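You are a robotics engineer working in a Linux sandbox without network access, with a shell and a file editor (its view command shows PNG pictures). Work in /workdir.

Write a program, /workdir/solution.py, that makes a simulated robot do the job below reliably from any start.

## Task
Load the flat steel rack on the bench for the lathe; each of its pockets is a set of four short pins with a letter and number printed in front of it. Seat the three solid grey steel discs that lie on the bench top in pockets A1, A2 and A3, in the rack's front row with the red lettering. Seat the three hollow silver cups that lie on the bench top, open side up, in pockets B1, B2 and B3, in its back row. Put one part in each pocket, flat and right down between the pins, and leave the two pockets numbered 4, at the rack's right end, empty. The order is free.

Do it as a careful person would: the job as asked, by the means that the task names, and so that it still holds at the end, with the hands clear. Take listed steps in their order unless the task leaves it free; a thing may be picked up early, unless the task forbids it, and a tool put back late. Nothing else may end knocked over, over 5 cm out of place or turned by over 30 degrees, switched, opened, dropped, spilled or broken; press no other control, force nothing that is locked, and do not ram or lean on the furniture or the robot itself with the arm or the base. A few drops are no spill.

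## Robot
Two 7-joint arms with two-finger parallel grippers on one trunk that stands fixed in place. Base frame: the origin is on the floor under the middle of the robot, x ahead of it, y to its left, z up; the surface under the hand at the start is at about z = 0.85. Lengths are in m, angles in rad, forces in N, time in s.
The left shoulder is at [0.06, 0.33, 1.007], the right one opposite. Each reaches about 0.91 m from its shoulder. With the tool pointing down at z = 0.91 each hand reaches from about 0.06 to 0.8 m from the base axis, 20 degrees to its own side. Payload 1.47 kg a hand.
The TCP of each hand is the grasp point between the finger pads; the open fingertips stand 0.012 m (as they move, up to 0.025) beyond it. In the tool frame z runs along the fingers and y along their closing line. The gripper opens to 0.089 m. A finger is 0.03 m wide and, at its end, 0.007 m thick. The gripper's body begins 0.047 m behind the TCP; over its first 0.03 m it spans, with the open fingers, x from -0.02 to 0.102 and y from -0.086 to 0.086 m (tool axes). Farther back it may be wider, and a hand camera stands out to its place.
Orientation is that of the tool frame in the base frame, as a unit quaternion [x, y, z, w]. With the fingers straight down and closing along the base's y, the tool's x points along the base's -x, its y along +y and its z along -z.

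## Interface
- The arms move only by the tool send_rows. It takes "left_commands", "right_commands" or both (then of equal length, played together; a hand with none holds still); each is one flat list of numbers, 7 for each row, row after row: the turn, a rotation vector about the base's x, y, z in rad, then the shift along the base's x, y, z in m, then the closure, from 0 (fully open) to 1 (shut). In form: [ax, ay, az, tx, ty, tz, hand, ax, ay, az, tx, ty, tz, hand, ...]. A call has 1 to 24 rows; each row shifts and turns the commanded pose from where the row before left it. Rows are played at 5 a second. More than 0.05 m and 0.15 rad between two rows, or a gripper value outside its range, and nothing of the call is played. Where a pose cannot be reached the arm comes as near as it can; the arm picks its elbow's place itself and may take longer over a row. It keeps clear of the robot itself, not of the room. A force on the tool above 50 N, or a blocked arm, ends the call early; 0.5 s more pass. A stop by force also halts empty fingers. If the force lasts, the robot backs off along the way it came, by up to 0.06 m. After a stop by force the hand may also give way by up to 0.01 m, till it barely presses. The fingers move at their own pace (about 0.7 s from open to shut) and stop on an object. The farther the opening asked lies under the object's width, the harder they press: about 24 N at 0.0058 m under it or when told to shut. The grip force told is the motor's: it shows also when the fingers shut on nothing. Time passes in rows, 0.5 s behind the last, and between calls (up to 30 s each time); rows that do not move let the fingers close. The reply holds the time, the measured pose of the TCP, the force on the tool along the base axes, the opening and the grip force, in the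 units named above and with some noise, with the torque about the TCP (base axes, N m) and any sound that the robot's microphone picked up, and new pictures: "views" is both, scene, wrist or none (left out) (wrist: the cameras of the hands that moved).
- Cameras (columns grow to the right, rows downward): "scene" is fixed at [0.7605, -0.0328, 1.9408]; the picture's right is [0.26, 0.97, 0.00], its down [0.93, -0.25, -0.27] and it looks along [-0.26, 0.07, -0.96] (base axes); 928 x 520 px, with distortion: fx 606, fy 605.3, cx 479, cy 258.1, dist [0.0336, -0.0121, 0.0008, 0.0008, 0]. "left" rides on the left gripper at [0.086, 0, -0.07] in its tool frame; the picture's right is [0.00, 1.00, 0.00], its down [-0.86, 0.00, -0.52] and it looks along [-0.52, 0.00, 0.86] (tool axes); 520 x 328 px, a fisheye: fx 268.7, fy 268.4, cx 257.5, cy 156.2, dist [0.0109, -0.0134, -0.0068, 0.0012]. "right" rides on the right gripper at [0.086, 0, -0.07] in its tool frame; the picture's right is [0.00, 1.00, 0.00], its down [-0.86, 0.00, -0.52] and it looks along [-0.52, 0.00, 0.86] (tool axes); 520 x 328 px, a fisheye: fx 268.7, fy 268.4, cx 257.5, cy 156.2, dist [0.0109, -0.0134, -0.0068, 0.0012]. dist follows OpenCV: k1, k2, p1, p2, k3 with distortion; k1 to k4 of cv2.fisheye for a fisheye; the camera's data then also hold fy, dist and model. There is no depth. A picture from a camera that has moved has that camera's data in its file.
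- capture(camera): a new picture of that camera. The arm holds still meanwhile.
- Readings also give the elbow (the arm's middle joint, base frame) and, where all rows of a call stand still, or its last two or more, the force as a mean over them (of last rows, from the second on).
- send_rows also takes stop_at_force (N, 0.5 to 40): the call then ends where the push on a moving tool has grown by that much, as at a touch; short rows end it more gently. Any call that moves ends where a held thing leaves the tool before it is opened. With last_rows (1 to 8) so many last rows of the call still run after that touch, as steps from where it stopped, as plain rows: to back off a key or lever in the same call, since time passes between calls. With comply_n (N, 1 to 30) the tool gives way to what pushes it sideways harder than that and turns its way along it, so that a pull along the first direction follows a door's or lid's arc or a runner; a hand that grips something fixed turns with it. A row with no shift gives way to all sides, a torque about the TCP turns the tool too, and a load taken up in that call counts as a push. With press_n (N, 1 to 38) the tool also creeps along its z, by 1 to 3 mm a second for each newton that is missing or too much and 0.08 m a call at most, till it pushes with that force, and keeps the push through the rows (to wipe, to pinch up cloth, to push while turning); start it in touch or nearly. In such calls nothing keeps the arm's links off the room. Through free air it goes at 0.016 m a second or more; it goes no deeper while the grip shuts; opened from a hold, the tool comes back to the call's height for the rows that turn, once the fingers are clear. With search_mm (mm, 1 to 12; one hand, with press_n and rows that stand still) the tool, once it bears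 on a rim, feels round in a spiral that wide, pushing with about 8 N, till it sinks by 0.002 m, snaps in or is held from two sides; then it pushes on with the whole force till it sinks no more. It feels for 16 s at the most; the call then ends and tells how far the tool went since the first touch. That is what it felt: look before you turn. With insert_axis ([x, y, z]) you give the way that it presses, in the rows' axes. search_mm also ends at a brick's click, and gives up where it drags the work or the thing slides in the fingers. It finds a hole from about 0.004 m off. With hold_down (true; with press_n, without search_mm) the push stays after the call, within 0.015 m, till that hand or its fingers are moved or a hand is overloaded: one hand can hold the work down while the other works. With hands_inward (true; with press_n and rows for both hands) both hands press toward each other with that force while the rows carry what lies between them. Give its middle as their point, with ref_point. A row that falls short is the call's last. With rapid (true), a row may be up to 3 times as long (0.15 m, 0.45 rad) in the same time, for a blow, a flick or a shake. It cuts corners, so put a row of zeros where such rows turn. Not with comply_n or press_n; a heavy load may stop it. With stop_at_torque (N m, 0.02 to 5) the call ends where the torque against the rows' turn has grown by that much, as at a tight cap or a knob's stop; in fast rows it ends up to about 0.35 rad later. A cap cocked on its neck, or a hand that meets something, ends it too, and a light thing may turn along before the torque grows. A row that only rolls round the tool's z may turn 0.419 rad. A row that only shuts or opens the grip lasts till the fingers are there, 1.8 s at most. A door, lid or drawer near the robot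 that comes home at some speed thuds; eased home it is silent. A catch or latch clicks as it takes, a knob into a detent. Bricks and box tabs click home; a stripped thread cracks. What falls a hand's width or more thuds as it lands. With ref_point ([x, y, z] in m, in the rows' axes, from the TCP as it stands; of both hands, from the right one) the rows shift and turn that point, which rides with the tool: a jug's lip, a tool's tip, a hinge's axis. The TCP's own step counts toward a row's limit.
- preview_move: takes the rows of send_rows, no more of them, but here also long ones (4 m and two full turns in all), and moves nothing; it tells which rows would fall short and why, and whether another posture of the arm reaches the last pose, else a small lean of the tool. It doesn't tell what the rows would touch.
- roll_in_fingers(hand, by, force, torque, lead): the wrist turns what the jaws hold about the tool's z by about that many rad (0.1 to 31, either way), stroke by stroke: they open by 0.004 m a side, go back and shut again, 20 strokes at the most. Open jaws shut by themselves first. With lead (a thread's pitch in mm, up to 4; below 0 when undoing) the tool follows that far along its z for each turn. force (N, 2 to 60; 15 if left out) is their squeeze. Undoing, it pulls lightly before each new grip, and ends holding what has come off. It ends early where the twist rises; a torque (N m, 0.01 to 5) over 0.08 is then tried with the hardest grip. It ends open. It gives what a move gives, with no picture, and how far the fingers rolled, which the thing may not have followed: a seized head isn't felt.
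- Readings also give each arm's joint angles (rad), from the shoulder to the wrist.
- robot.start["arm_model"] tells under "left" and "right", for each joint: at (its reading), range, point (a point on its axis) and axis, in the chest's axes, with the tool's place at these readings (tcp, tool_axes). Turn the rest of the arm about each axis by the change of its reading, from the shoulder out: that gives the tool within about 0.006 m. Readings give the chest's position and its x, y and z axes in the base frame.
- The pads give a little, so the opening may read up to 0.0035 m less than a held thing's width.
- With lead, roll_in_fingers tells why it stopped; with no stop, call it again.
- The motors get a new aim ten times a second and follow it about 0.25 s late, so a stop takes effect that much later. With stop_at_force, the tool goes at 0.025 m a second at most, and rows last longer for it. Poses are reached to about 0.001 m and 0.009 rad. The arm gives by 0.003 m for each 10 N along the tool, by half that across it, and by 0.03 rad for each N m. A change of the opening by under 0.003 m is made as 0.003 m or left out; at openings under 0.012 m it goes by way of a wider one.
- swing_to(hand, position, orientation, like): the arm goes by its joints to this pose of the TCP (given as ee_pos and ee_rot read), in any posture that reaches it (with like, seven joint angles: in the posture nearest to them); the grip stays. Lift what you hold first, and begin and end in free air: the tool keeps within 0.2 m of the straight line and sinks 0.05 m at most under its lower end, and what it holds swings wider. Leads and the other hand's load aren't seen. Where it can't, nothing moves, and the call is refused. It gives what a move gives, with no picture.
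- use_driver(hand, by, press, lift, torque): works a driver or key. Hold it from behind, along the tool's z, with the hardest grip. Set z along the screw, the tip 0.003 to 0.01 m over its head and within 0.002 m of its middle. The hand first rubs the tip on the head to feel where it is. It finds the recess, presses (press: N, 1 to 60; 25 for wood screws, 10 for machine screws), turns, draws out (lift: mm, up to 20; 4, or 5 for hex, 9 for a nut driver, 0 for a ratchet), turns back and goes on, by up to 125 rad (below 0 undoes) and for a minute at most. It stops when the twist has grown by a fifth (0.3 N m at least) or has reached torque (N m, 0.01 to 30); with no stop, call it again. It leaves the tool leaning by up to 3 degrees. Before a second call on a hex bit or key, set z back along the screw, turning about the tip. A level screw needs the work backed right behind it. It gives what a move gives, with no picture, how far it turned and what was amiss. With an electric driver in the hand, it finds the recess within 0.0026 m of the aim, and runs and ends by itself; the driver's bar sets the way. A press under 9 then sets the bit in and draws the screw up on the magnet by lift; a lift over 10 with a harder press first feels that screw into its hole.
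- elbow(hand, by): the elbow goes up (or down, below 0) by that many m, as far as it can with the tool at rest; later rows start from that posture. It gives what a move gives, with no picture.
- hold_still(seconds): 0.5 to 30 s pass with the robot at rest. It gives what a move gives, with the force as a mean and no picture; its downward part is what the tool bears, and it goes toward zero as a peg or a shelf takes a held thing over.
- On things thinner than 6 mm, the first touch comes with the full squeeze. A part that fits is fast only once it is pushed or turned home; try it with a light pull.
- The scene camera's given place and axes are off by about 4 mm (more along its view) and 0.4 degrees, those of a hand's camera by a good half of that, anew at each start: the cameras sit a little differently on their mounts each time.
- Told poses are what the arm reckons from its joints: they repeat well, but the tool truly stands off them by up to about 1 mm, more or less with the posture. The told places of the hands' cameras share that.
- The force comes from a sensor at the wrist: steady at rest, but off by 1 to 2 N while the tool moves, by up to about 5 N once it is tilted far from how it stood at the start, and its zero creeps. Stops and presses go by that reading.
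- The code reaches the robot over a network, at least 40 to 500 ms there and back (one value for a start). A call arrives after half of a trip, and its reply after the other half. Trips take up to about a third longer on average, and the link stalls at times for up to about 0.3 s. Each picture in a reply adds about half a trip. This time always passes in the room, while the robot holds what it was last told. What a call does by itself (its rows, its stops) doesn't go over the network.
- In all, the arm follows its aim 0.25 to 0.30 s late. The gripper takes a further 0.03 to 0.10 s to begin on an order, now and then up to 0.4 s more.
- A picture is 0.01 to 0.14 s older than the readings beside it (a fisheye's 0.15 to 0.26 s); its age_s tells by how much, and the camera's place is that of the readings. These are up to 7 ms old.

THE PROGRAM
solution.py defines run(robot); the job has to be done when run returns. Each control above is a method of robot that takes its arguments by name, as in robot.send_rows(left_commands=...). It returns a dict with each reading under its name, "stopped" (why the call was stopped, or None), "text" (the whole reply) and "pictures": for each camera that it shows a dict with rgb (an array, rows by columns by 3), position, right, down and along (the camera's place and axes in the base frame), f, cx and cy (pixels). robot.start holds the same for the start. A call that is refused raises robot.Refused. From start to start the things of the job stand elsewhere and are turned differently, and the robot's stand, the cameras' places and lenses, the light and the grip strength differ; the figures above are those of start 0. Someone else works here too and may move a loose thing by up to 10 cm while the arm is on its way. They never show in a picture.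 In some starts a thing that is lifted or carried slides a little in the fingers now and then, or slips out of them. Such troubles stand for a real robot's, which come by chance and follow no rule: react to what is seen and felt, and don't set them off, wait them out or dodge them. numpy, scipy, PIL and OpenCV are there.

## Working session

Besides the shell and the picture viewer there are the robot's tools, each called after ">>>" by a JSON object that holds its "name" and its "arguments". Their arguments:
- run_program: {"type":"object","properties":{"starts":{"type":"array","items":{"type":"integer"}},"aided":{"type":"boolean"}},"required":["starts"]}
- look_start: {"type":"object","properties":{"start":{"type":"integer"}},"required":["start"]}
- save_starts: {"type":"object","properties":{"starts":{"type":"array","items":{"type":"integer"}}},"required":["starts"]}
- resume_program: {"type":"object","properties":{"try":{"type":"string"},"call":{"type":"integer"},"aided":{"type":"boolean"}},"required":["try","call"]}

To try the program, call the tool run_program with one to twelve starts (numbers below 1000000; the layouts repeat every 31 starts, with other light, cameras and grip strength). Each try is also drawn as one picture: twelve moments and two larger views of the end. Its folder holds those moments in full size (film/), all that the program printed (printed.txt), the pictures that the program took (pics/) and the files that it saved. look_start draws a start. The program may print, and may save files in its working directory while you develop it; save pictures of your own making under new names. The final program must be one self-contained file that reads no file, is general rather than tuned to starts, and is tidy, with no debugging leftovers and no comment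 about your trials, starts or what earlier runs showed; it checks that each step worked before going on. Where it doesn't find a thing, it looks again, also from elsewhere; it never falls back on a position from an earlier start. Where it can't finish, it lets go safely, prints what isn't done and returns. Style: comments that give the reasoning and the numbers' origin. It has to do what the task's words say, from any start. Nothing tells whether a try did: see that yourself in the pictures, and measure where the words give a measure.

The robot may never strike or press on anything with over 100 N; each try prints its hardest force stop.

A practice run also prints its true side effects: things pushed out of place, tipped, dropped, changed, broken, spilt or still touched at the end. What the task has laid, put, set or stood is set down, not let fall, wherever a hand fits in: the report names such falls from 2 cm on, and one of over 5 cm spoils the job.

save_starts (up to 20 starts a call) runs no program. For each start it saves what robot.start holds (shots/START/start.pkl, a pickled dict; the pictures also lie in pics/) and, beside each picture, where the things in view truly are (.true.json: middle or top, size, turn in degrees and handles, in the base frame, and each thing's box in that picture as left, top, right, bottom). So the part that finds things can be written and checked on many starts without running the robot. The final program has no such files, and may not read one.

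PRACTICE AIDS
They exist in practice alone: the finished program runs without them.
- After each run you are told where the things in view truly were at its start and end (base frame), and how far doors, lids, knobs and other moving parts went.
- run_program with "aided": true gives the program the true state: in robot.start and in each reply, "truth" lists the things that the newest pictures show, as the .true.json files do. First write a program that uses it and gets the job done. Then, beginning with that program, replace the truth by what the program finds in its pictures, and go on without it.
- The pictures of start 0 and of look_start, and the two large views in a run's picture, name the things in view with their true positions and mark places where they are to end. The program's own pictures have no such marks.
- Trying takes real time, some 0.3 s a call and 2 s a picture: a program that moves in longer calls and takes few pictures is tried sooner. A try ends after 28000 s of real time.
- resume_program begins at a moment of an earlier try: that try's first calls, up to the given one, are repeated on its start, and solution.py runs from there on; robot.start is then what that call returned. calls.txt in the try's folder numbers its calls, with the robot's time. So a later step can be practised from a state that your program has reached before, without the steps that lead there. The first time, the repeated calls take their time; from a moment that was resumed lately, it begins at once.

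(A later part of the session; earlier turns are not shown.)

View /workdir/dev/m.png

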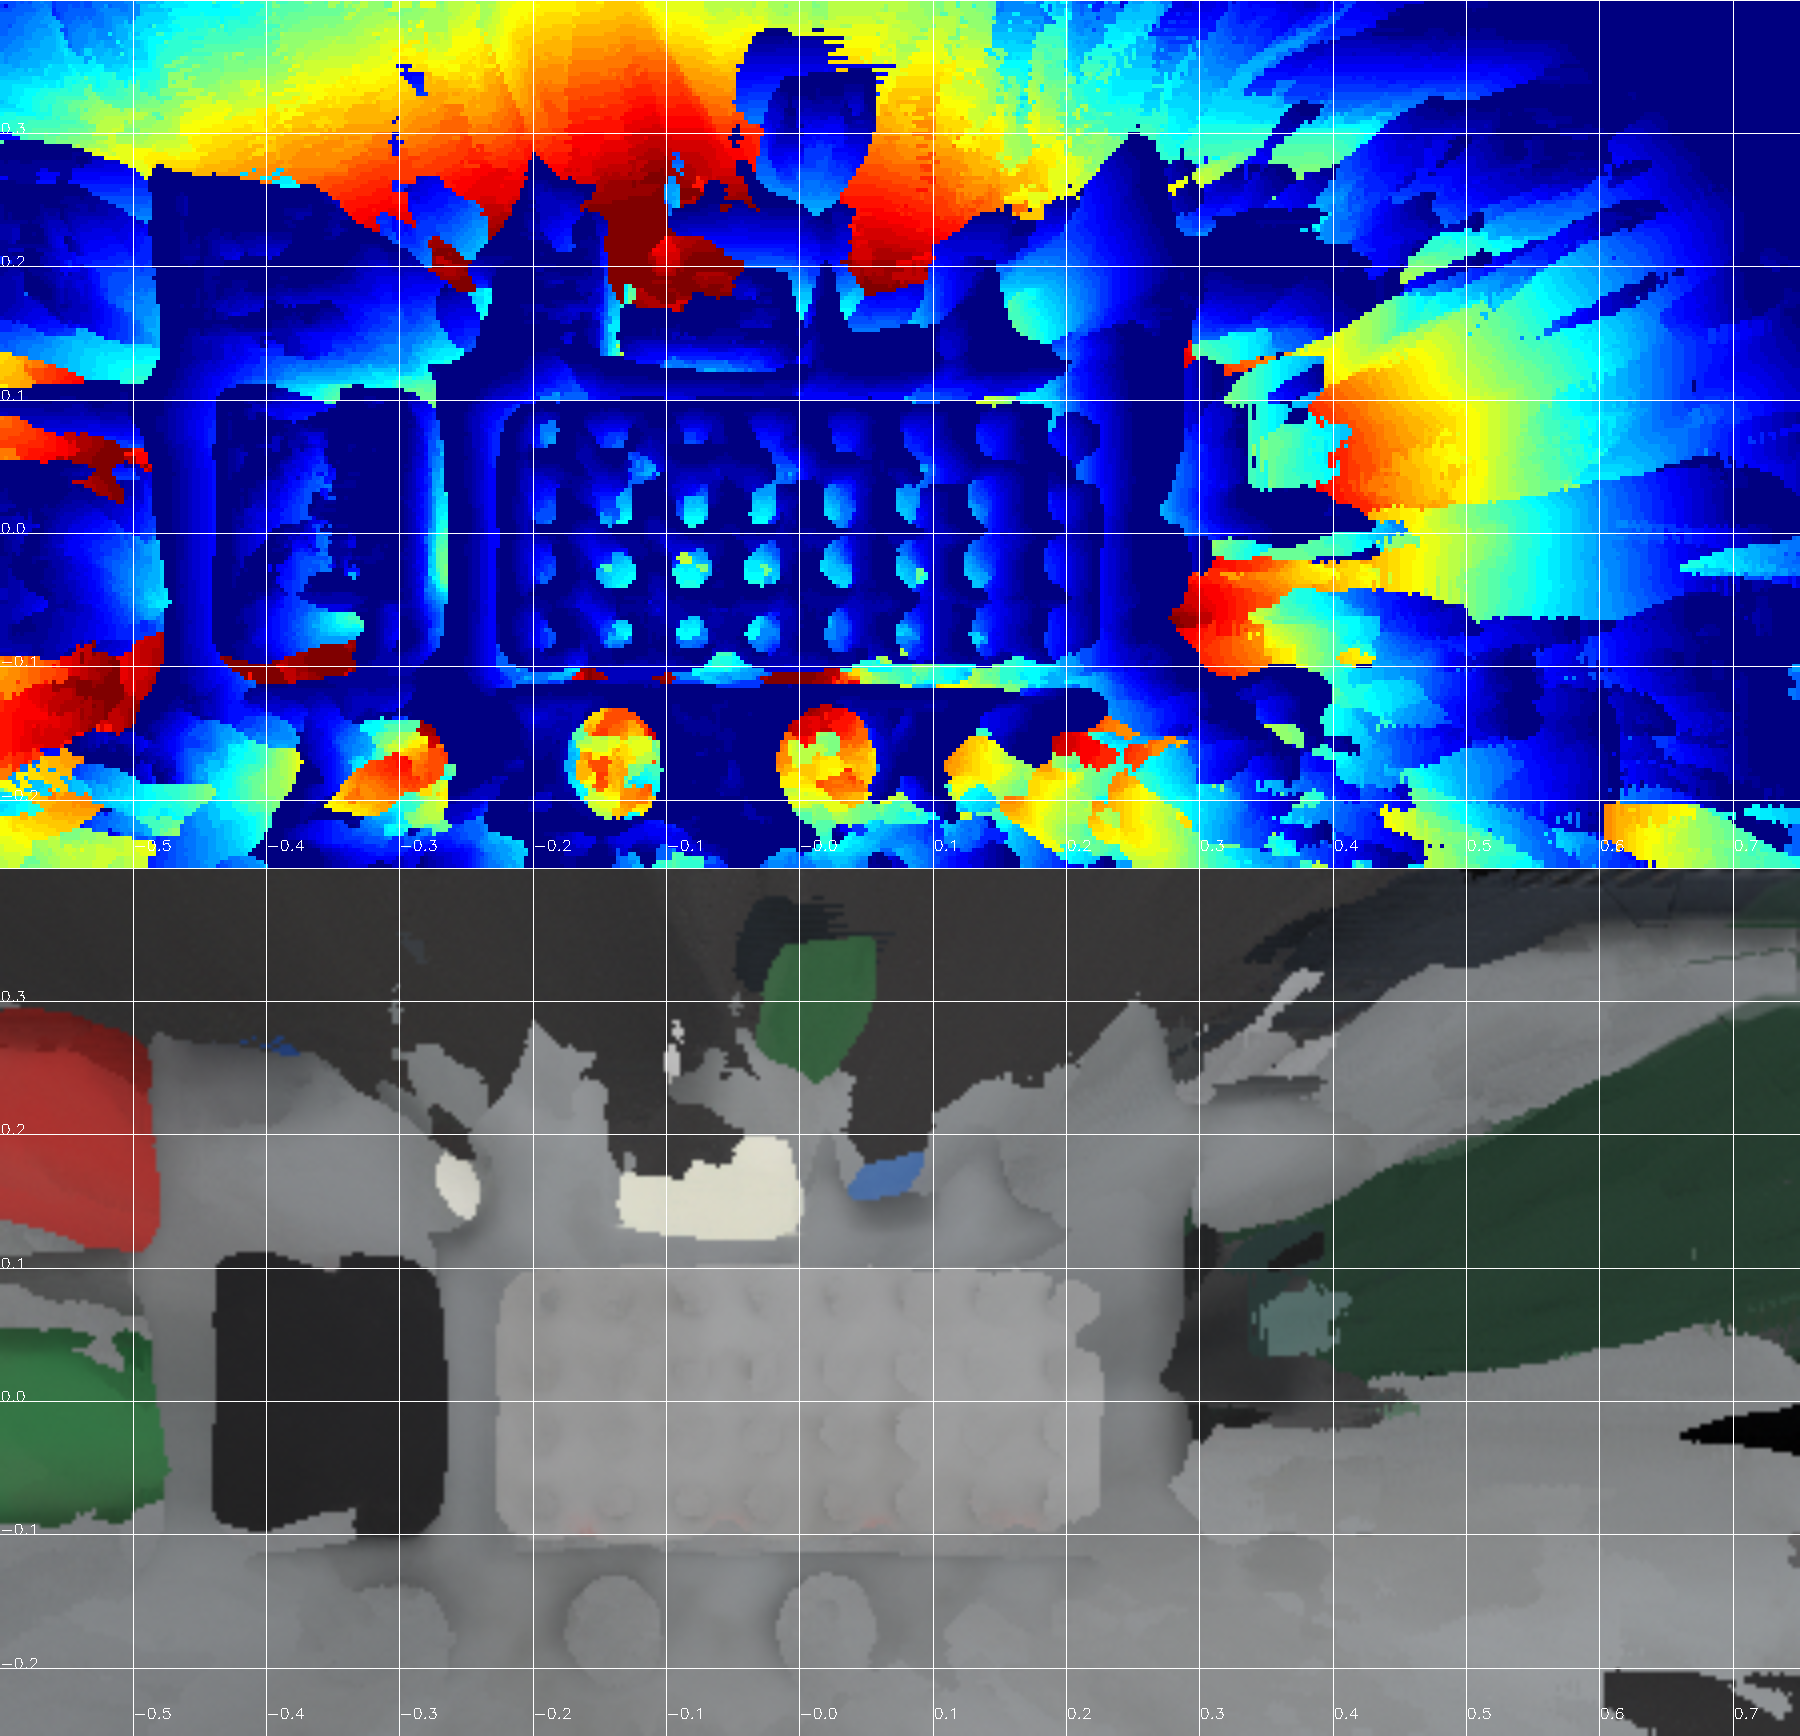

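```bash
cd /workdir; ls; ls dev runs; cat dev/vis.py
```

```text
dev
pics
runs
shots
solution.py
start0
dev:
aided1.py
geom.py
lib.py
m.png
m0.png
m1.png
m2.png
med.png
mont.py
r.png
show.py
summ.py
t_held.py
t_prof.py
t_scene.py
t_sweep.py
vis.py

runs:
003_start5
004_start21
004_start5
004_start6
import cv2
import numpy as np
from scipy.spatial.transform import Rotation as Rot
UP=np.array([0,0,1.])
BENCH_Z=0.85;PLATE_Z=0.862
class View:
    def __init__(self, pic):
        self.pic=pic
        self.origin=np.array(pic['position'],float)
        self.axes=Rot.from_matrix([pic['right'],pic['down'],pic['along']]).as_matrix()
        self.rgb=np.asarray(pic['rgb'],np.float32)
        smooth=cv2.GaussianBlur(self.rgb,(0,0),0.7)
        self.gx=cv2.Sobel(smooth,-1,1,0)/8;self.gy=cv2.Sobel(smooth,-1,0,1)/8
        self.grain=float(np.median(np.sqrt((self.gx**2+self.gy**2).sum(-1))))
    def project(self,P):
        p=self.pic;k=p['dist']
        x,y,z=np.moveaxis((np.asarray(P)-self.origin)@self.axes.T,-1,0)
        if p['model']=='fisheye':
            r=np.hypot(x,y)+1e-12;a=np.minimum(np.arctan2(r,z),1.35);a2=a*a
            g=a*(1+a2*(k[0]+a2*(k[1]+a2*(k[2]+a2*k[3]))))/r
            u,v=g*x,g*y
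        else:
            x,y=np.clip(x/np.maximum(z,1e-3),-1.5,1.5),np.clip(y/np.maximum(z,1e-3),-1.5,1.5)
            r2=x*x+y*y;g=1+r2*(k[0]+r2*(k[1]+r2*k[4]))
            u=x*g+2*k[2]*x*y+k[3]*(r2+2*x*x);v=y*g+k[2]*(r2+2*y*y)+2*k[3]*x*y
        return np.stack([p['f']*u+p['cx'],p['fy']*v+p['cy']],-1)
    def inside(self,px,m=2):
        h,w=self.rgb.shape[:2]
        return (px[...,0]>m)&(px[...,0]<w-1-m)&(px[...,1]>m)&(px[...,1]<h-1-m)
    def normals(self,P,T):
        px=self.project(P);t=self.project(P+1e-4*T)-px
        t/=np.linalg.norm(t,axis=-1,keepdims=True)+1e-12
        return px,np.stack([-t[...,1],t[...,0]],-1)
    def slopes(self,px,n):
        gx,gy=sample(self.gx,px),sample(self.gy,px)
        nx,ny=n[...,:1],n[...,1:]
        return ((gx*nx+gy*ny)**2).sum(-1),((gy*nx-gx*ny)**2).sum(-1)
    def match(self,P,T):
        px,n=self.normals(P,T);a,b=self.slopes(px,n)
        return (a-b)/(a+b+(2*self.grain)**2)*self.inside(px)
def sample(img,px):
    return cv2.remap(img,px.astype(np.float32),None,cv2.INTER_LINEAR,borderMode=cv2.BORDER_REPLICATE)
def fit(views,outline,x0,prior,sigma,reaches,dbg=None):
    """outline(x0,view) -> function x -> (P,T)"""
    x=np.array(x0,float);sigma=np.array(sigma,float)
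    for reach in reaches:
        steps=np.arange(-reach-1,reach+1.01,0.5);sets=[]
        for v in views:
            f=outline(x,v);P,T=f(x);px,n=v.normals(P,T)
            line=px[:,None]+steps[:,None]*n[:,None]
            a,b=v.slopes(line,n[:,None]);e=np.sqrt(a)
            peak=(e[:,1:-1]>=e[:,:-2])&(e[:,1:-1]>e[:,2:])&(a>2*b)[:,1:-1]
            s=peak*np.sqrt(e[:,1:-1])*np.exp(-0.5*(steps[1:-1]/reach)**2)
            k=s.argmax(1)+1;i=np.arange(len(k))
            lo,mid,hi=e[i,k-1],e[i,k],e[i,k+1]
            off=steps[k]+0.25*(hi-lo)/np.maximum(2*mid-lo-hi,1e-6)
            ok=(s.max(1)>0)&v.inside(px,reach+1)
            w=ok*mid**2/(mid**2+(3*v.grain)**2)
            sets.append((v,f,px+np.where(ok,off,0)[:,None]*n,n,w,v.inside(px)))
        def res(x): return np.concatenate([((v.project(f(x)[0])-q)*n).sum(1) for v,f,q,n,_,_ in sets])
        w0=np.concatenate([s[4] for s in sets])
        r=res(x);J=np.column_stack([(res(x+d)-r)/d.sum() for d in np.eye(len(x))*1e-5])
        dx=np.zeros(len(x))
        for _ in range(5):
            w=w0/(1+((r+J@dx)/(0.3*reach))**2)**2/4
            H=J.T@(w[:,None]*J)+np.diag(sigma**-2)
            dx=-np.linalg.solve(H,J.T@(w*r)+(x-prior)/sigma**2)
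        x+=dx;r=r+J@dx
    seen=np.concatenate([s[5] for s in sets])
    if dbg is not None: dbg.update(r=r,w=w0,sets=sets,cov=np.linalg.inv(H))
    return x,float((w0*(np.abs(r)<1)).sum()/max(seen.sum(),1))

def dirs(a):
    a=np.asarray(a,float);return np.stack([np.cos(a),np.sin(a),0*a],-1)
POCKETS=np.array([[-0.165+0.11*i,v,0] for v in(-0.05,0.05) for i in range(4)])
PIN_ANGLES=np.tile(np.radians([45,135,225,315]),8)
PINS=np.repeat(POCKETS,4,0)+0.038*dirs(PIN_ANGLES)
PIN_R=0.006;PIN_H=0.017;HALF=np.array([0.228,0.104])
def rack_axes(x): return Rot.from_rotvec([x[3],x[4],0]).as_matrix()@Rot.from_rotvec(x[5]*UP).as_matrix()
def rack_outline(x0,view):
    eye=(view.origin-x0[:3])@rack_axes(x0)
    a=PIN_ANGLES[:,None]+np.arange(6)*np.pi/3
    n,t=dirs(a),dirs(a+np.pi/2);mid=PINS[:,None]+PIN_R*n
    facing=((eye-mid)*n).sum(-1)>0
    P=[];T=[]
    for s in(-0.25,0.25):
        P.append((mid+s*PIN_R*t+(~facing)[...,None]*PIN_H*UP).reshape(-1,3));T.append(t.reshape(-1,3))
    m=(facing!=np.roll(facing,-1,1))&(np.linalg.norm((eye-PINS)[:,:2],axis=1)>0.25*eye[2])[:,None]
    for s in(0.3,0.7):
        P.append((mid+PIN_R*0.57735*t+s*PIN_H*UP)[m]);T.append(np.tile(UP,(m.sum(),1)))
    P,T=np.concatenate(P),np.concatenate(T)
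    def f(x):
        R=rack_axes(x);return P@R.T+x[:3],T@R.T
    return f
class Plan:
    def __init__(self,view,middle,half,z,cell):
        n=int(half/cell);g=np.arange(-n,n+1)*cell
        self.cell=cell
        self.points=np.stack([*np.meshgrid(middle[0]+g,middle[1]+g),np.full((2*n+1,)*2,z)],-1)
        px=view.project(self.points);self.seen=view.inside(px)
        self.rgb=sample(view.rgb,px)
        gx,gy=sample(view.gx,px),sample(view.gy,px)
        dpx,dpy=np.gradient(px,axis=1),np.gradient(px,axis=0)
        scale=np.sqrt(np.abs(dpx[...,0]*dpy[...,1]-dpx[...,1]*dpy[...,0]))[...,None]+1e-9
        ex=(gx*dpx[...,:1]+gy*dpx[...,1:])/scale;ey=(gx*dpy[...,:1]+gy*dpy[...,1:])/scale
        xx,yy,xy=(ex*ex).sum(-1),(ey*ey).sum(-1),(ex*ey).sum(-1)
        norm=self.seen/(xx+yy+(2.5*view.grain)**2)
        self.cos2=((xx-yy)*norm).astype(np.float32);self.sin2=(2*xy*norm).astype(np.float32)
    def rings(self,radius,width):
        n=int((radius+3*width)/self.cell);x,y=np.meshgrid(*[np.arange(-n,n+1)*self.cell]*2)
        k=np.exp(-0.5*((np.hypot(x,y)-radius)/width)**2);k/=k.sum();a=2*np.arctan2(y,x)
        f=lambda im,k:cv2.filter2D(im,-1,k.astype(np.float32),borderType=cv2.BORDER_CONSTANT)
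        return f(self.cos2,k*np.cos(a))+f(self.sin2,k*np.sin(a))
    def peaks(self,score,least,apart):
        score=score.copy();out=[]
        while score.max()>least and len(out)<20:
            i,j=np.unravel_index(score.argmax(),score.shape)
            out.append((self.points[i,j].copy(),float(score[i,j])))
            cv2.circle(score,(int(j),int(i)),int(apart/self.cell),-1,-1)
        return out
def search_rack(view,middle,half,yaws):
    plan=Plan(view,middle,half+0.25,PLATE_Z+PIN_H/2,0.002)
    pins=cv2.GaussianBlur(plan.rings(0.007,0.002),(0,0),0.7)
    n=int(half/plan.cell);c=len(pins)//2
    best=(-9,)
    for yaw in yaws:
        R=Rot.from_rotvec(yaw*UP).as_matrix()
        tot=sum(pins[c+i-n:c+i+n+1,c+j-n:c+j+n+1] for j,i in np.rint((PINS@R.T)[:,:2]/plan.cell).astype(int))/len(PINS)
        i,j=np.unravel_index(tot.argmax(),tot.shape)
        if tot[i,j]>best[0]: best=(tot[i,j],plan.points[c-n+i,c-n+j],yaw)
    s,p,yaw=best
    return np.array([p[0],p[1],PLATE_Z,0,0,yaw]),s
def redness(view,x):
    u,v=np.meshgrid(np.linspace(-0.012,0.012,13),np.linspace(-0.102,-0.086,9))
    P=np.stack([POCKETS[:4,0,None]+u.ravel(),np.tile(v.ravel(),(4,1)),np.zeros((4,u.size))],-1)
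    c=sample(view.rgb,view.project(P@rack_axes(x).T+x[:3]))
    r=(c[...,0]-c[...,1])/(c.mean(-1)+10)
    return float(np.median(np.percentile(r,90,axis=1)-np.percentile(r,10,axis=1)))
HEIGHT={'disc':0.028,'cup':0.027}
RADIUS=0.03
SHAPE=dict(ch=0.001,floor=0.007,ci=0.001)
def part_axes(x): return Rot.from_rotvec([x[3],x[4],0]).as_matrix()
def part_outline(kind):
    def outline(x0,view):
        eye=(view.origin-x0[:3])@part_axes(x0)
        a=np.arange(60)*np.pi/30;n,t=dirs(a),dirs(a+np.pi/2)
        top=HEIGHT[kind]/2;ch=SHAPE['ch']
        side=n@eye>RADIUS
        circles=[(RADIUS,top-ch,side|True),(RADIUS,ch-top,side&(n@eye>1.15*RADIUS)),(RADIUS-ch,top,side)]
        if kind=='cup':
            fl=SHAPE['floor']-top
            foot=0.025*n+fl*UP;cross=foot+(eye-foot)*(top-fl)/(eye[2]-fl)
            circles+=[(0.025,top-SHAPE['ci'],side|True),(0.025,fl,np.linalg.norm(cross[:,:2],axis=1)<0.023)]
        P=np.concatenate([r*n[m]+z*UP for r,z,m in circles]);T=np.concatenate([t[m] for _,_,m in circles])
        def f(x):
            R=part_axes(x);return P@R.T+x[:3],T@R.T
        return f
    return outline
def score(views,outline,x):
    s=[]
    for v in views:
        P,T=outline(x,v)(x);s.append(v.match(P[None],T[None])[0])
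    return float(np.concatenate(s).mean())
```

```bash
cd /workdir; cat dev/aided1.py; cat dev/lib.py dev/mont.py dev/show.py
```

```text
import numpy as np, pickle
from scipy.spatial.transform import Rotation as Rot
EZ=np.array([0,0,1.])
LEAN=0.35
SH={'left':np.array([0.06,0.33,1.007]),'right':np.array([0.06,-0.33,1.007])}
SG={'left':1,'right':-1}
def tool(head,lean):
    h=np.array([np.cos(head),np.sin(head),0]);z=-np.cos(lean)*EZ+np.sin(lean)*h;x=np.cos(lean)*h+np.sin(lean)*EZ
    return np.column_stack([x,np.cross(z,x),z])
def wrap(a): return (a+np.pi)%(2*np.pi)-np.pi
class B:
    def __init__(s,robot):
        s.r=robot;s.last=robot.start;s.grip={'left':0,'right':0};s.log=[]
    def pose(s,h): return np.array(s.last[h+'_ee_pos']),Rot.from_quat(s.last[h+'_ee_rot']).as_matrix()
    def path(s,h,poses,tag='',**kw):
        p0,R0=s.pose(h);rows=[]
        for p,R in poses:
            rows.append([*Rot.from_matrix(R@R0.T).as_rotvec(),*(p-p0),s.grip[h]]);p0,R0=p,R
        for i in range(0,len(rows),24):
            s.last=s.r.send_rows(**{h+'_commands':[float(x) for r in rows[i:i+24] for x in r]},**kw)
            if s.last['stopped']:break
        p1,R1=s.pose(h)
        print(tag,h,'t',s.last['clock'],'to',np.round(p,4),'err',np.round(p1-p,4),np.round(Rot.from_matrix(R1@R.T).as_rotvec(),3),s.last['stopped'],s.last[h+'_joint angles'],s.last[h+'_force'],s.last[h+'_grip_width'],s.last[h+'_gripper_force'])
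        ex=[l for l in s.last['text'].split('\n') if not l.startswith(('left','right','clock','chest'))]
        if ex:print('     ',ex)
    def move(s,h,p,R=None,grip=None,step=0.04,tag='',**kw):
        p0,R0=s.pose(h);p=np.array(p)
        if R is None:R=R0
        w=Rot.from_matrix(R@R0.T).as_rotvec();d=p-p0
        n=int(max(1,np.ceil(np.linalg.norm(d)/step),np.ceil(np.linalg.norm(w)/0.14)))
        if grip is not None:s.grip[h]=grip
        s.path(h,[(p0+d*k/n,Rot.from_rotvec(w*k/n).as_matrix()@R0) for k in range(1,n+1)],tag,**kw)
    def jaws(s,h,g):
        s.grip[h]=g;p,R=s.pose(h);s.path(h,[(p,R)],'jaws')
    def sweep(s,h,p,head,lean):
        p0,R0=s.pose(h);p=np.array(p)
        def pol(p):
            d=p-SH[h];return np.array([np.hypot(d[0],d[1]),np.arctan2(d[1],d[0]),p[2]])
        a=pol(p0);b=pol(p)
        h0=np.arctan2(R0[1,0],R0[0,0]);l0=np.arcsin(R0[2,0])
        guess=a[1]+SG[h]*s.last[h+'_joint angles'][6]
        h0=guess+wrap(h0-guess);h1=b[1]+wrap(head-b[1])
        a=np.r_[a,h0,l0];b=np.r_[b,h1,lean];d=b-a
        n=int(np.ceil(max(np.linalg.norm([d[0],d[1]*max(a[0],b[0]),d[2]])/0.045,np.hypot(d[3],d[4])/0.135,1)))
        P=[]
        for k in range(1,n+1):
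            r,az,z,hd,ln=a+d*k/n
            P.append((np.array([SH[h][0]+r*np.cos(az),SH[h][1]+r*np.sin(az),z]),tool(hd,ln)))
        s.path(h,P,'sweep')
    def cap(s,c,tag,**kw):
        r=s.r.capture(camera=c);s.log.append(dict(tag=tag,cam=c,pic=r['pictures'][c],truth=r['truth'],last={k:v for k,v in s.last.items() if k not in('pictures','truth')},**kw));return r
def reach(h,p,head,lean):
    R=tool(head,lean);f=p-0.247*R[:,2]-SH[h];z=R[:,2];t=f-(f@z)*z
    return np.linalg.norm(f-0.076*t/np.linalg.norm(t))
def run(robot):
    b=B(robot)
    try: go(b,robot)
    finally: pickle.dump(b.log,open('log.pkl','wb'))
def go(b,robot):
    T={t['name']:t for t in robot.start['truth']}
    head=np.radians(T['rack pocket a1']['yaw']+90);fw=np.array([np.cos(head),np.sin(head),0]);rt=np.cross(fw,EZ)
    def park(h):
        az=head+SG[h]*1.3;p=SH[h]+0.32*np.array([np.cos(az),np.sin(az),0]);p[2]=1.1
        b.sweep(h,p,az,0)
    park('left');park('right')
    tr=b.cap('scene','scene0')['truth']
    jobs=[]
    for name,row in(('turned bearing cup','b'),('steel billet','a')):
        ps=sorted([np.array(t['centre']) for t in tr if t['name']==name],key=lambda c:c@rt)
        jobs+=[(name,p,f'{row}{i+1}',np.array(T[f'rack pocket {row}{i+1}']['top'])) for i,p in enumerate(ps)]
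    cur=None
    for name,p,pk,g in jobs:
        h=min(SH,key=lambda h:max(reach(h,p+0.1*EZ,head,LEAN),reach(h,g+0.1*EZ,head,LEAN)))
        print('==',name,p,pk,g,h,reach(h,p+0.1*EZ,head,LEAN),reach(h,g+0.1*EZ,head,LEAN))
        if cur and cur!=h:park(cur)
        cur=h;kw=dict(name=name,pk=pk,goal=g)
        def near(tr,p): return min([t for t in tr if t['name']==name],key=lambda t:np.linalg.norm(np.array(t['centre'])[:2]-p[:2]))
        b.grip[h]=0.12
        b.sweep(h,[*(p-0.02*fw)[:2],0.99],head,LEAN)
        tr=b.cap(h,'high',**kw)['truth'];t=near(tr,p);print(t);p=np.array(t['centre'])
        others=[np.array(o['centre'])[:2] for o in tr if o['name'] in('steel billet','turned bearing cup') and o is not t]
        def clr(a):
            y=np.array([-np.sin(a),np.cos(a)])
            return min([0.065]+[np.linalg.norm(p[:2]+s*0.045*y-o) for o in others for s in(-1,1)])-0.005*abs(a-head)
        hd=max(head+np.arange(-6,7)*0.2,key=clr);f2=np.array([np.cos(hd),np.sin(hd),0]);R=tool(hd,LEAN)
        b.move(h,[*(p-0.004*f2)[:2],0.92],R,tag='hover')
        tr=b.cap(h,'low',**kw)['truth'];t=near(tr,p);print(t);p=np.array(t['centre'])
        b.move(h,[*(p-0.004*f2)[:2],0.92],R,tag='hover')
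        b.move(h,[*(p-0.004*f2)[:2],0.879],R,step=0.005,stop_at_force=8,tag='down')
        tr=b.cap(h,'around',**kw)['truth'];print(near(tr,p))
        b.jaws(h,1)
        tr=b.cap(h,'shut',**kw)['truth'];print(near(tr,p))
        q,_=b.pose(h)
        b.move(h,q+0.042*EZ,R,step=0.012,tag='lift')
        tr=b.cap(h,'lifted',**kw)['truth'];t=near(tr,p);print(t)
        if b.last[h+'_grip_width']<0.05:
            b.jaws(h,0);b.move(h,q+0.11*EZ,R);b.cap(h,'lost',**kw);continue
        R=tool(head,LEAN)
        b.move(h,[*(g-0.004*fw)[:2],0.921],R,step=0.025,tag='carry')
        tr=b.cap(h,'over',**kw)['truth'];t=near(tr,b.pose(h)[0]);print(t)
        if b.last[h+'_grip_width']<0.05:
            b.jaws(h,0);b.move(h,b.pose(h)[0]+0.07*EZ,R);b.cap(h,'lost',**kw);continue
        q,_=b.pose(h);q[:2]+=(g-t['centre'])[:2]
        b.move(h,q,R,tag='fix')
        tr=b.cap(h,'over',**kw)['truth'];t=near(tr,g);print(t)
        q[2]=0.895
        b.move(h,q,R,step=0.003,stop_at_force=6,tag='seat')
        if not b.last['stopped']:
            q[2]=0.885
            b.move(h,q,R,step=0.001,stop_at_force=6,tag='seat2')
        tr=b.cap(h,'seated',**kw)['truth'];print(near(tr,g))
        b.jaws(h,0.15)
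        q[2]=0.93
        b.move(h,q,R,step=0.012,tag='up')
        tr=b.cap(h,'after',**kw)['truth'];print(near(tr,g))
        q[2]=0.98;q-=0.03*fw
        b.move(h,q,R,tag='up')
    park(cur);b.cap('scene','scene1')
import json,pickle,numpy as np,cv2
def load(s):
    d=pickle.load(open(f'/workdir/shots/{s}/start.pkl','rb'))
    t=json.load(open(f'/workdir/shots/{s}/pics/000_scene.true.json'))['things']
    return d,t
def loadpic(png):
    p=json.load(open(png[:-4]+'.json'))
    for k in ('position','right','down','along','dist'): p[k]=np.array(p[k])
    p['rgb']=cv2.imread(png)[:,:,::-1].copy()
    return p
def project(p,P):
    R=np.array([p['right'],p['down'],p['along']])
    q=(np.asarray(P)-p['position'])@R.T
    x=q[...,0]/q[...,2];y=q[...,1]/q[...,2]
    k=p['dist']
    if p['model']=='fisheye':
        r=np.hypot(q[...,0],q[...,1])+1e-12;th=np.arctan2(r,q[...,2]);t2=th*th
        td=th*(1+t2*(k[0]+t2*(k[1]+t2*(k[2]+t2*k[3]))))
        u=td*q[...,0]/r;v=td*q[...,1]/r
    else:
        r2=x*x+y*y;g=1+r2*(k[0]+r2*(k[1]+r2*k[4]))
        u=x*g+2*k[2]*x*y+k[3]*(r2+2*x*x);v=y*g+k[2]*(r2+2*y*y)+2*k[3]*x*y
    return np.stack([p['f']*u+p['cx'],p['fy']*v+p['cy']],-1)
def rackframe(t):
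    a1=[x for x in t if x['name']=='rack pocket a1'][0]
    yaw=np.radians(a1['yaw'])
    u=np.array([np.cos(yaw),np.sin(yaw),0]);v=np.array([-np.sin(yaw),np.cos(yaw),0])
    o=np.array(a1['top'])+0.165*u+0.05*v;o[2]=0
    return o,u,v
def rect(p,o,u,v,z,ur,vr,res):
    U,V=np.meshgrid(np.arange(ur[0],ur[1],res),np.arange(vr[1],vr[0],-res))
    P=o+U[...,None]*u+V[...,None]*v;P[...,2]=z
    m=project(p,P).astype(np.float32)
    return cv2.remap(p['rgb'],m[...,0],m[...,1],cv2.INTER_CUBIC)
import sys,cv2,numpy as np
def mont(files,out,cols=2,scale=1.0,labels=None):
    ims=[cv2.imread(f) if isinstance(f,str) else f for f in files]
    ims=[cv2.resize(i,None,fx=scale,fy=scale,interpolation=cv2.INTER_AREA if scale<1 else cv2.INTER_CUBIC) for i in ims]
    h=max(i.shape[0] for i in ims);w=max(i.shape[1] for i in ims)
    rows=(len(ims)+cols-1)//cols
    M=np.zeros((rows*h,cols*w,3),np.uint8)
    for k,i in enumerate(ims):
        if i.ndim==2: i=cv2.cvtColor(i,cv2.COLOR_GRAY2BGR)
        i=i.copy()
        if labels: cv2.putText(i,str(labels[k]),(5,18),0,0.6,(0,255,255),2)
        M[k//cols*h:k//cols*h+i.shape[0],k%cols*w:k%cols*w+i.shape[1]]=i
    cv2.imwrite(out,M)
if __name__=='__main__':
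    mont(sys.argv[4:],sys.argv[1],int(sys.argv[2]),float(sys.argv[3]),[f[-22:] for f in sys.argv[4:]])
import sys,pickle,numpy as np
sys.path.insert(0,'/workdir/dev')
from mont import mont
run,tags,out=sys.argv[1],sys.argv[2].split(','),sys.argv[3]
L=[]
for r in run.split(','): L+=pickle.load(open(f'/workdir/runs/{r}/log.pkl','rb'))
L=[(i,e) for i,e in enumerate(L) if e['tag'] in tags]
a,b,c=[int(x) for x in sys.argv[4].split(':')] if len(sys.argv)>4 else (0,12,1)
L=L[a:b:c]
mont([e['pic']['rgb'][:,:,::-1] for i,e in L],out,3,1.25,[f"{i} {e['tag']} {e.get('pk','')}" for i,e in L])
```

```bash
cd /workdir; cat dev/t_held.py dev/t_scene.py dev/t_prof.py; cat shots/0/pics/000_scene.true.json | head -120
```

```text
import sys,time,pickle; sys.path.insert(0,'dev')
from vis import *
from mont import mont
from lib import rackframe
np.set_printoptions(precision=1,suppress=True,linewidth=220)
ims=[];E={'cup':[],'disc':[]}
for r in sys.argv[1:]:
    L=pickle.load(open(f'runs/{r}/log.pkl','rb'))
    o,u,v_=rackframe(L[0]['truth']);yaw=np.arctan2(u[1],u[0])
    for i,e in enumerate(L):
        if e['tag'] not in('over','seated'):continue
        h=e['cam']
        if e['last'][h+'_grip_width']<0.05:continue
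        kind='cup' if 'cup' in e['name'] else 'disc'
        v=View(e['pic']);t0=time.time()
        x0=np.array([o[0],o[1],PLATE_Z,0,0,yaw])
        xr,q=fit([v],rack_outline,x0,x0,[.005,.005,.004,.006,.006,.01],[8,6,4,3,2,1.5])
        t1=time.time()
        tcp=np.array(e['last'][h+'_ee_pos'])
        g=np.r_[tcp+0.004*v_-0.0152*UP,0,0]
        best=None
        for dv in(-0.004,0,0.004):
            for dz in(0.002,-0.004):
                x,qq=fit([v],part_outline(kind),g+np.r_[dv*v_+dz*UP,0,0],g,[.005,.005,.005,.03,.03],[5,4,3,2,1.5,1.5])
                s=score([v],part_outline(kind),x)
                if best is None or s>best[0]:best=(s,x,qq)
        s,x,qq=best
        tt=min([t for t in e['truth'] if t['name']==e['name']],key=lambda t:np.linalg.norm(t['centre']-tcp))
        est=(x[:3]-xr[:3])@rack_axes(xr);tru=(np.array(tt['centre'])-o-PLATE_Z*UP)@np.array([u,v_,UP]).T
        if tt['foot_top_z'][1]-tt['foot_top_z'][0]<0.032:tru[2]=(np.mean(tt['foot_top_z'])+tt['centre'][2])/2-PLATE_Z
        E[kind].append(est-tru)
        print(r,i,e['tag'],h[0],kind,'rack',(xr-x0)*1000,f'{q:.2f} | part {s:.2f} {qq:.2f} err',(est-tru)*1000,'tilt',np.degrees(x[3:]@np.array([u,v_])[:,:2].T),tt['tilt'],f'{t1-t0:.2f} {time.time()-t1:.2f}')
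        im=cv2.resize(e['pic']['rgb'][:,:,::-1],None,fx=4,fy=4,interpolation=cv2.INTER_CUBIC)
        for p in v.project(part_outline(kind)(x,v)(x)[0]): cv2.circle(im,(int(p[0]*4+2),int(p[1]*4+2)),1,(0,0,255),-1)
        ims.append(im[560:1220,680:1400])
for k in E: print(k,np.mean(E[k],0)*1000,np.std(E[k],0)*1000)
mont(ims[::7][:6],'dev/m.png',2)
import sys,time; sys.path.insert(0,'dev')
from vis import *
from lib import load,rackframe
np.set_printoptions(precision=1,suppress=True,linewidth=220)
for s in range(40):
    d,t=load(s);o,u,v_=rackframe(t)
    t0=time.time()
    v=View(d['pictures']['scene'])
    x,sc=search_rack(v,[0.55,0],0.75,np.radians(np.arange(-180,0,1.5)))
    t1=time.time()
    x,q=fit([v],rack_outline,x,x,[.01,.01,.006,1e-3,1e-3,.03],[3,2,1.5,1.5])
    x2=x+[0,0,0,0,0,np.pi]
    plan=Plan(v,x[:2],0.75,0.877,0.0015)
    sc_=plan.rings(0.0295,0.001)
    inner=plan.rings(0.0245,0.001)
    R=rack_axes(x)
    out=[]
    for p,c in plan.peaks(sc_,0.25,0.05):
        l=(p-x[:3])@R
        tt=[k for k in t if k['name'] in('steel billet','turned bearing cup') and np.linalg.norm((np.array(k['centre'])-p)[:2])<0.03]
        i,j=np.rint((p-plan.points[0,0])[1::-1]/plan.cell).astype(int)
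        if tt: out.append(f"{tt[0]['name'][0]}{c:.2f}/{inner[i,j]:.2f}")
        elif l[1]<0.11: out.append(f"X{c:.2f}({l[0]:.2f},{l[1]:.2f})")
    print(s,f'{sc:.2f} {q:.2f} g{v.grain:.1f}',(x[:3]-o-[0,0,.862])*1000,f'{np.degrees(x[5]):.1f} red {redness(v,x):.2f} {redness(v,x2):.2f} {t1-t0:.1f}s {time.time()-t1:.1f}s',*out)
import sys,time,pickle; sys.path.insert(0,'dev')
from vis import *
from mont import mont
from lib import rackframe
np.set_printoptions(precision=1,suppress=True,linewidth=220)
rs=np.arange(0.022,0.033,0.0001);zs=np.arange(-0.002,0.031,0.0002)
acc={k:[] for k in('near','far','all')};ims=[]
for r in ['004_start5','004_start21']:
    L=pickle.load(open(f'runs/{r}/log.pkl','rb'))
    o,u,v_=rackframe(L[0]['truth']);yaw=np.arctan2(u[1],u[0])
    for i,e in enumerate(L):
        if e['tag'] not in('high','low','around'):continue
        v=View(e['pic'])
        x0=np.array([o[0],o[1],PLATE_Z,0,0,yaw])
        xr,q=fit([v],rack_outline,x0,x0,[.005,.005,.004,.006,.006,.01],[8,6,4,3,2,1.5,1.5])
        if q<0.55 or 'cup' not in e['name']:continue
        for t in e['truth']:
            if 'cup' not in t['name'] or t['foot_top_z'][0]>0.851:continue
            c=xr[:3]+rack_axes(xr)@((np.array([*t['centre'][:2],0.85])-o-PLATE_Z*UP)@np.array([u,v_,UP]).T)
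            if np.linalg.norm((c-v.origin)[:2])>0.2:continue
            a=np.arange(90)*np.pi/45;n,tt=dirs(a),dirs(a+np.pi/2)
            P=c+rs[None,:,None,None]*n+zs[:,None,None,None]*UP
            m=v.match(P.reshape(-1,90,3),np.broadcast_to(tt,P.shape).reshape(-1,90,3))
            px,nn=v.normals(P.reshape(-1,90,3),tt);aa,bb=v.slopes(px,nn);m=np.sqrt(np.sqrt(aa))*np.maximum(m,0)
            m=m.reshape(len(zs),len(rs),90);side=n@(v.origin-c)>0.03
            acc['near'].append(m[...,side].mean(-1));acc['far'].append(m[...,~side].mean(-1));acc['all'].append(m.mean(-1))
            if e['tag']!='high':
                p=v.project(c+0.02*UP).astype(int);im=cv2.copyMakeBorder(e['pic']['rgb'],80,80,80,80,0)
                ims.append(im[p[1]:p[1]+160,p[0]:p[0]+160,::-1])
print(len(acc['all']))
out=[]
for k in acc:
    m=np.mean(acc[k],0)[::-1];m=(m-m.min())/(m.max()-m.min());im=cv2.applyColorMap((m*255).astype(np.uint8),cv2.COLORMAP_INFERNO)
    im=cv2.resize(im,None,fx=5,fy=5,interpolation=cv2.INTER_NEAREST)
    for r_ in range(23,33): cv2.putText(im,str(r_),((r_-22)*50-8,15),0,0.45,(255,255,255),1);cv2.line(im,((r_-22)*50+2,20),((r_-22)*50+2,900),(90,90,90),1)
    for z in range(0,31,2): y=int((len(zs)-1-(z+2)*5)*5+2);cv2.putText(im,str(z),(0,y+4),0,0.45,(255,255,255),1);cv2.line(im,(20,y),(600,y),(90,90,90),1)
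    out.append(im)
mont(out,'dev/m.png',3)
mont(ims[:12],'dev/m2.png',4,3)
{"time_s": 0.0, "things": [{"name": "turned bearing cup", "centre": [0.5, 0.1, 0.863], "size": [0.06, 0.06, 0.027], "yaw": -90.0, "tilt": 0, "foot_top_z": [0.85, 0.877], "box": [496, 250, 530, 285]}, {"name": "rack pocket b1", "top": [0.715, -0.035, 0.862], "size": [0.064, 0.064], "yaw": -90.0}, {"name": "turned bearing cup", "centre": [0.5, -0.06, 0.863], "size": [0.06, 0.06, 0.027], "yaw": -90.0, "tilt": 0, "foot_top_z": [0.85, 0.877], "box": [411, 272, 445, 307]}, {"name": "rack pocket b2", "top": [0.715, -0.145, 0.862], "size": [0.064, 0.064], "yaw": -90.0}, {"name": "turned bearing cup", "centre": [0.5, -0.22, 0.863], "size": [0.06, 0.06, 0.027], "yaw": -90.0, "tilt": 0, "foot_top_z": [0.85, 0.877], "box": [323, 294, 360, 330]}, {"name": "rack pocket b3", "top": [0.715, -0.255, 0.862], "size": [0.064, 0.064], "yaw": -90.0}, {"name": "steel billet", "centre": [0.384, 0.2, 0.864], "size": [0.06, 0.06, 0.028], "yaw": 121.0, "tilt": 0, "foot_top_z": [0.85, 0.878], "box": [531, 180, 563, 215]}, {"name": "rack pocket a1", "top": [0.615, -0.035, 0.862], "size": [0.064, 0.064], "yaw": -90.0}, {"name": "steel billet", "centre": [0.397, -0.206, 0.864], "size": [0.06, 0.06, 0.028], "yaw": 171.0, "tilt": 0, "foot_top_z": [0.85, 0.878], "box": [320, 239, 355, 274]}, {"name": "rack pocket a2", "top": [0.615, -0.145, 0.862], "size": [0.064, 0.064], "yaw": -90.0}, {"name": "steel billet", "centre": [0.372, -0.416, 0.864], "size": [0.06, 0.06, 0.028], "yaw": 135.0, "tilt": 0, "foot_top_z": [0.85, 0.878], "box": [202, 255, 241, 290]}, {"name": "rack pocket a3", "top": [0.615, -0.255, 0.862], "size": [0.064, 0.064], "yaw": -90.0}, {"name": "pass tray", "centre": [0.645, 0.405, 0.877], "size": [0.22, 0.17, 0.055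], "yaw": -90.0, "tilt": 0, "foot_top_z": [0.85, 0.905], "box": [624, 236, 784, 362]}]}
```

View /workdir/start0/pics/000_scene.png

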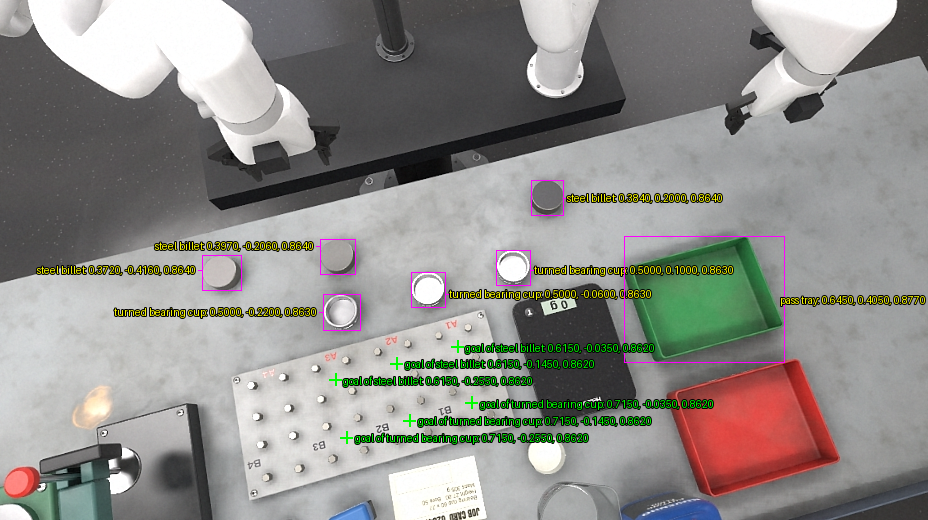

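```bash
cd /workdir; python dev/show.py 004_start5 high,low,around,over,seated,after dev/m.png 0:12:1; python dev/show.py 004_start21 high,low,around,lifted,over,seated,after dev/m1.png 24:36:1
```

```text
(no output)
```

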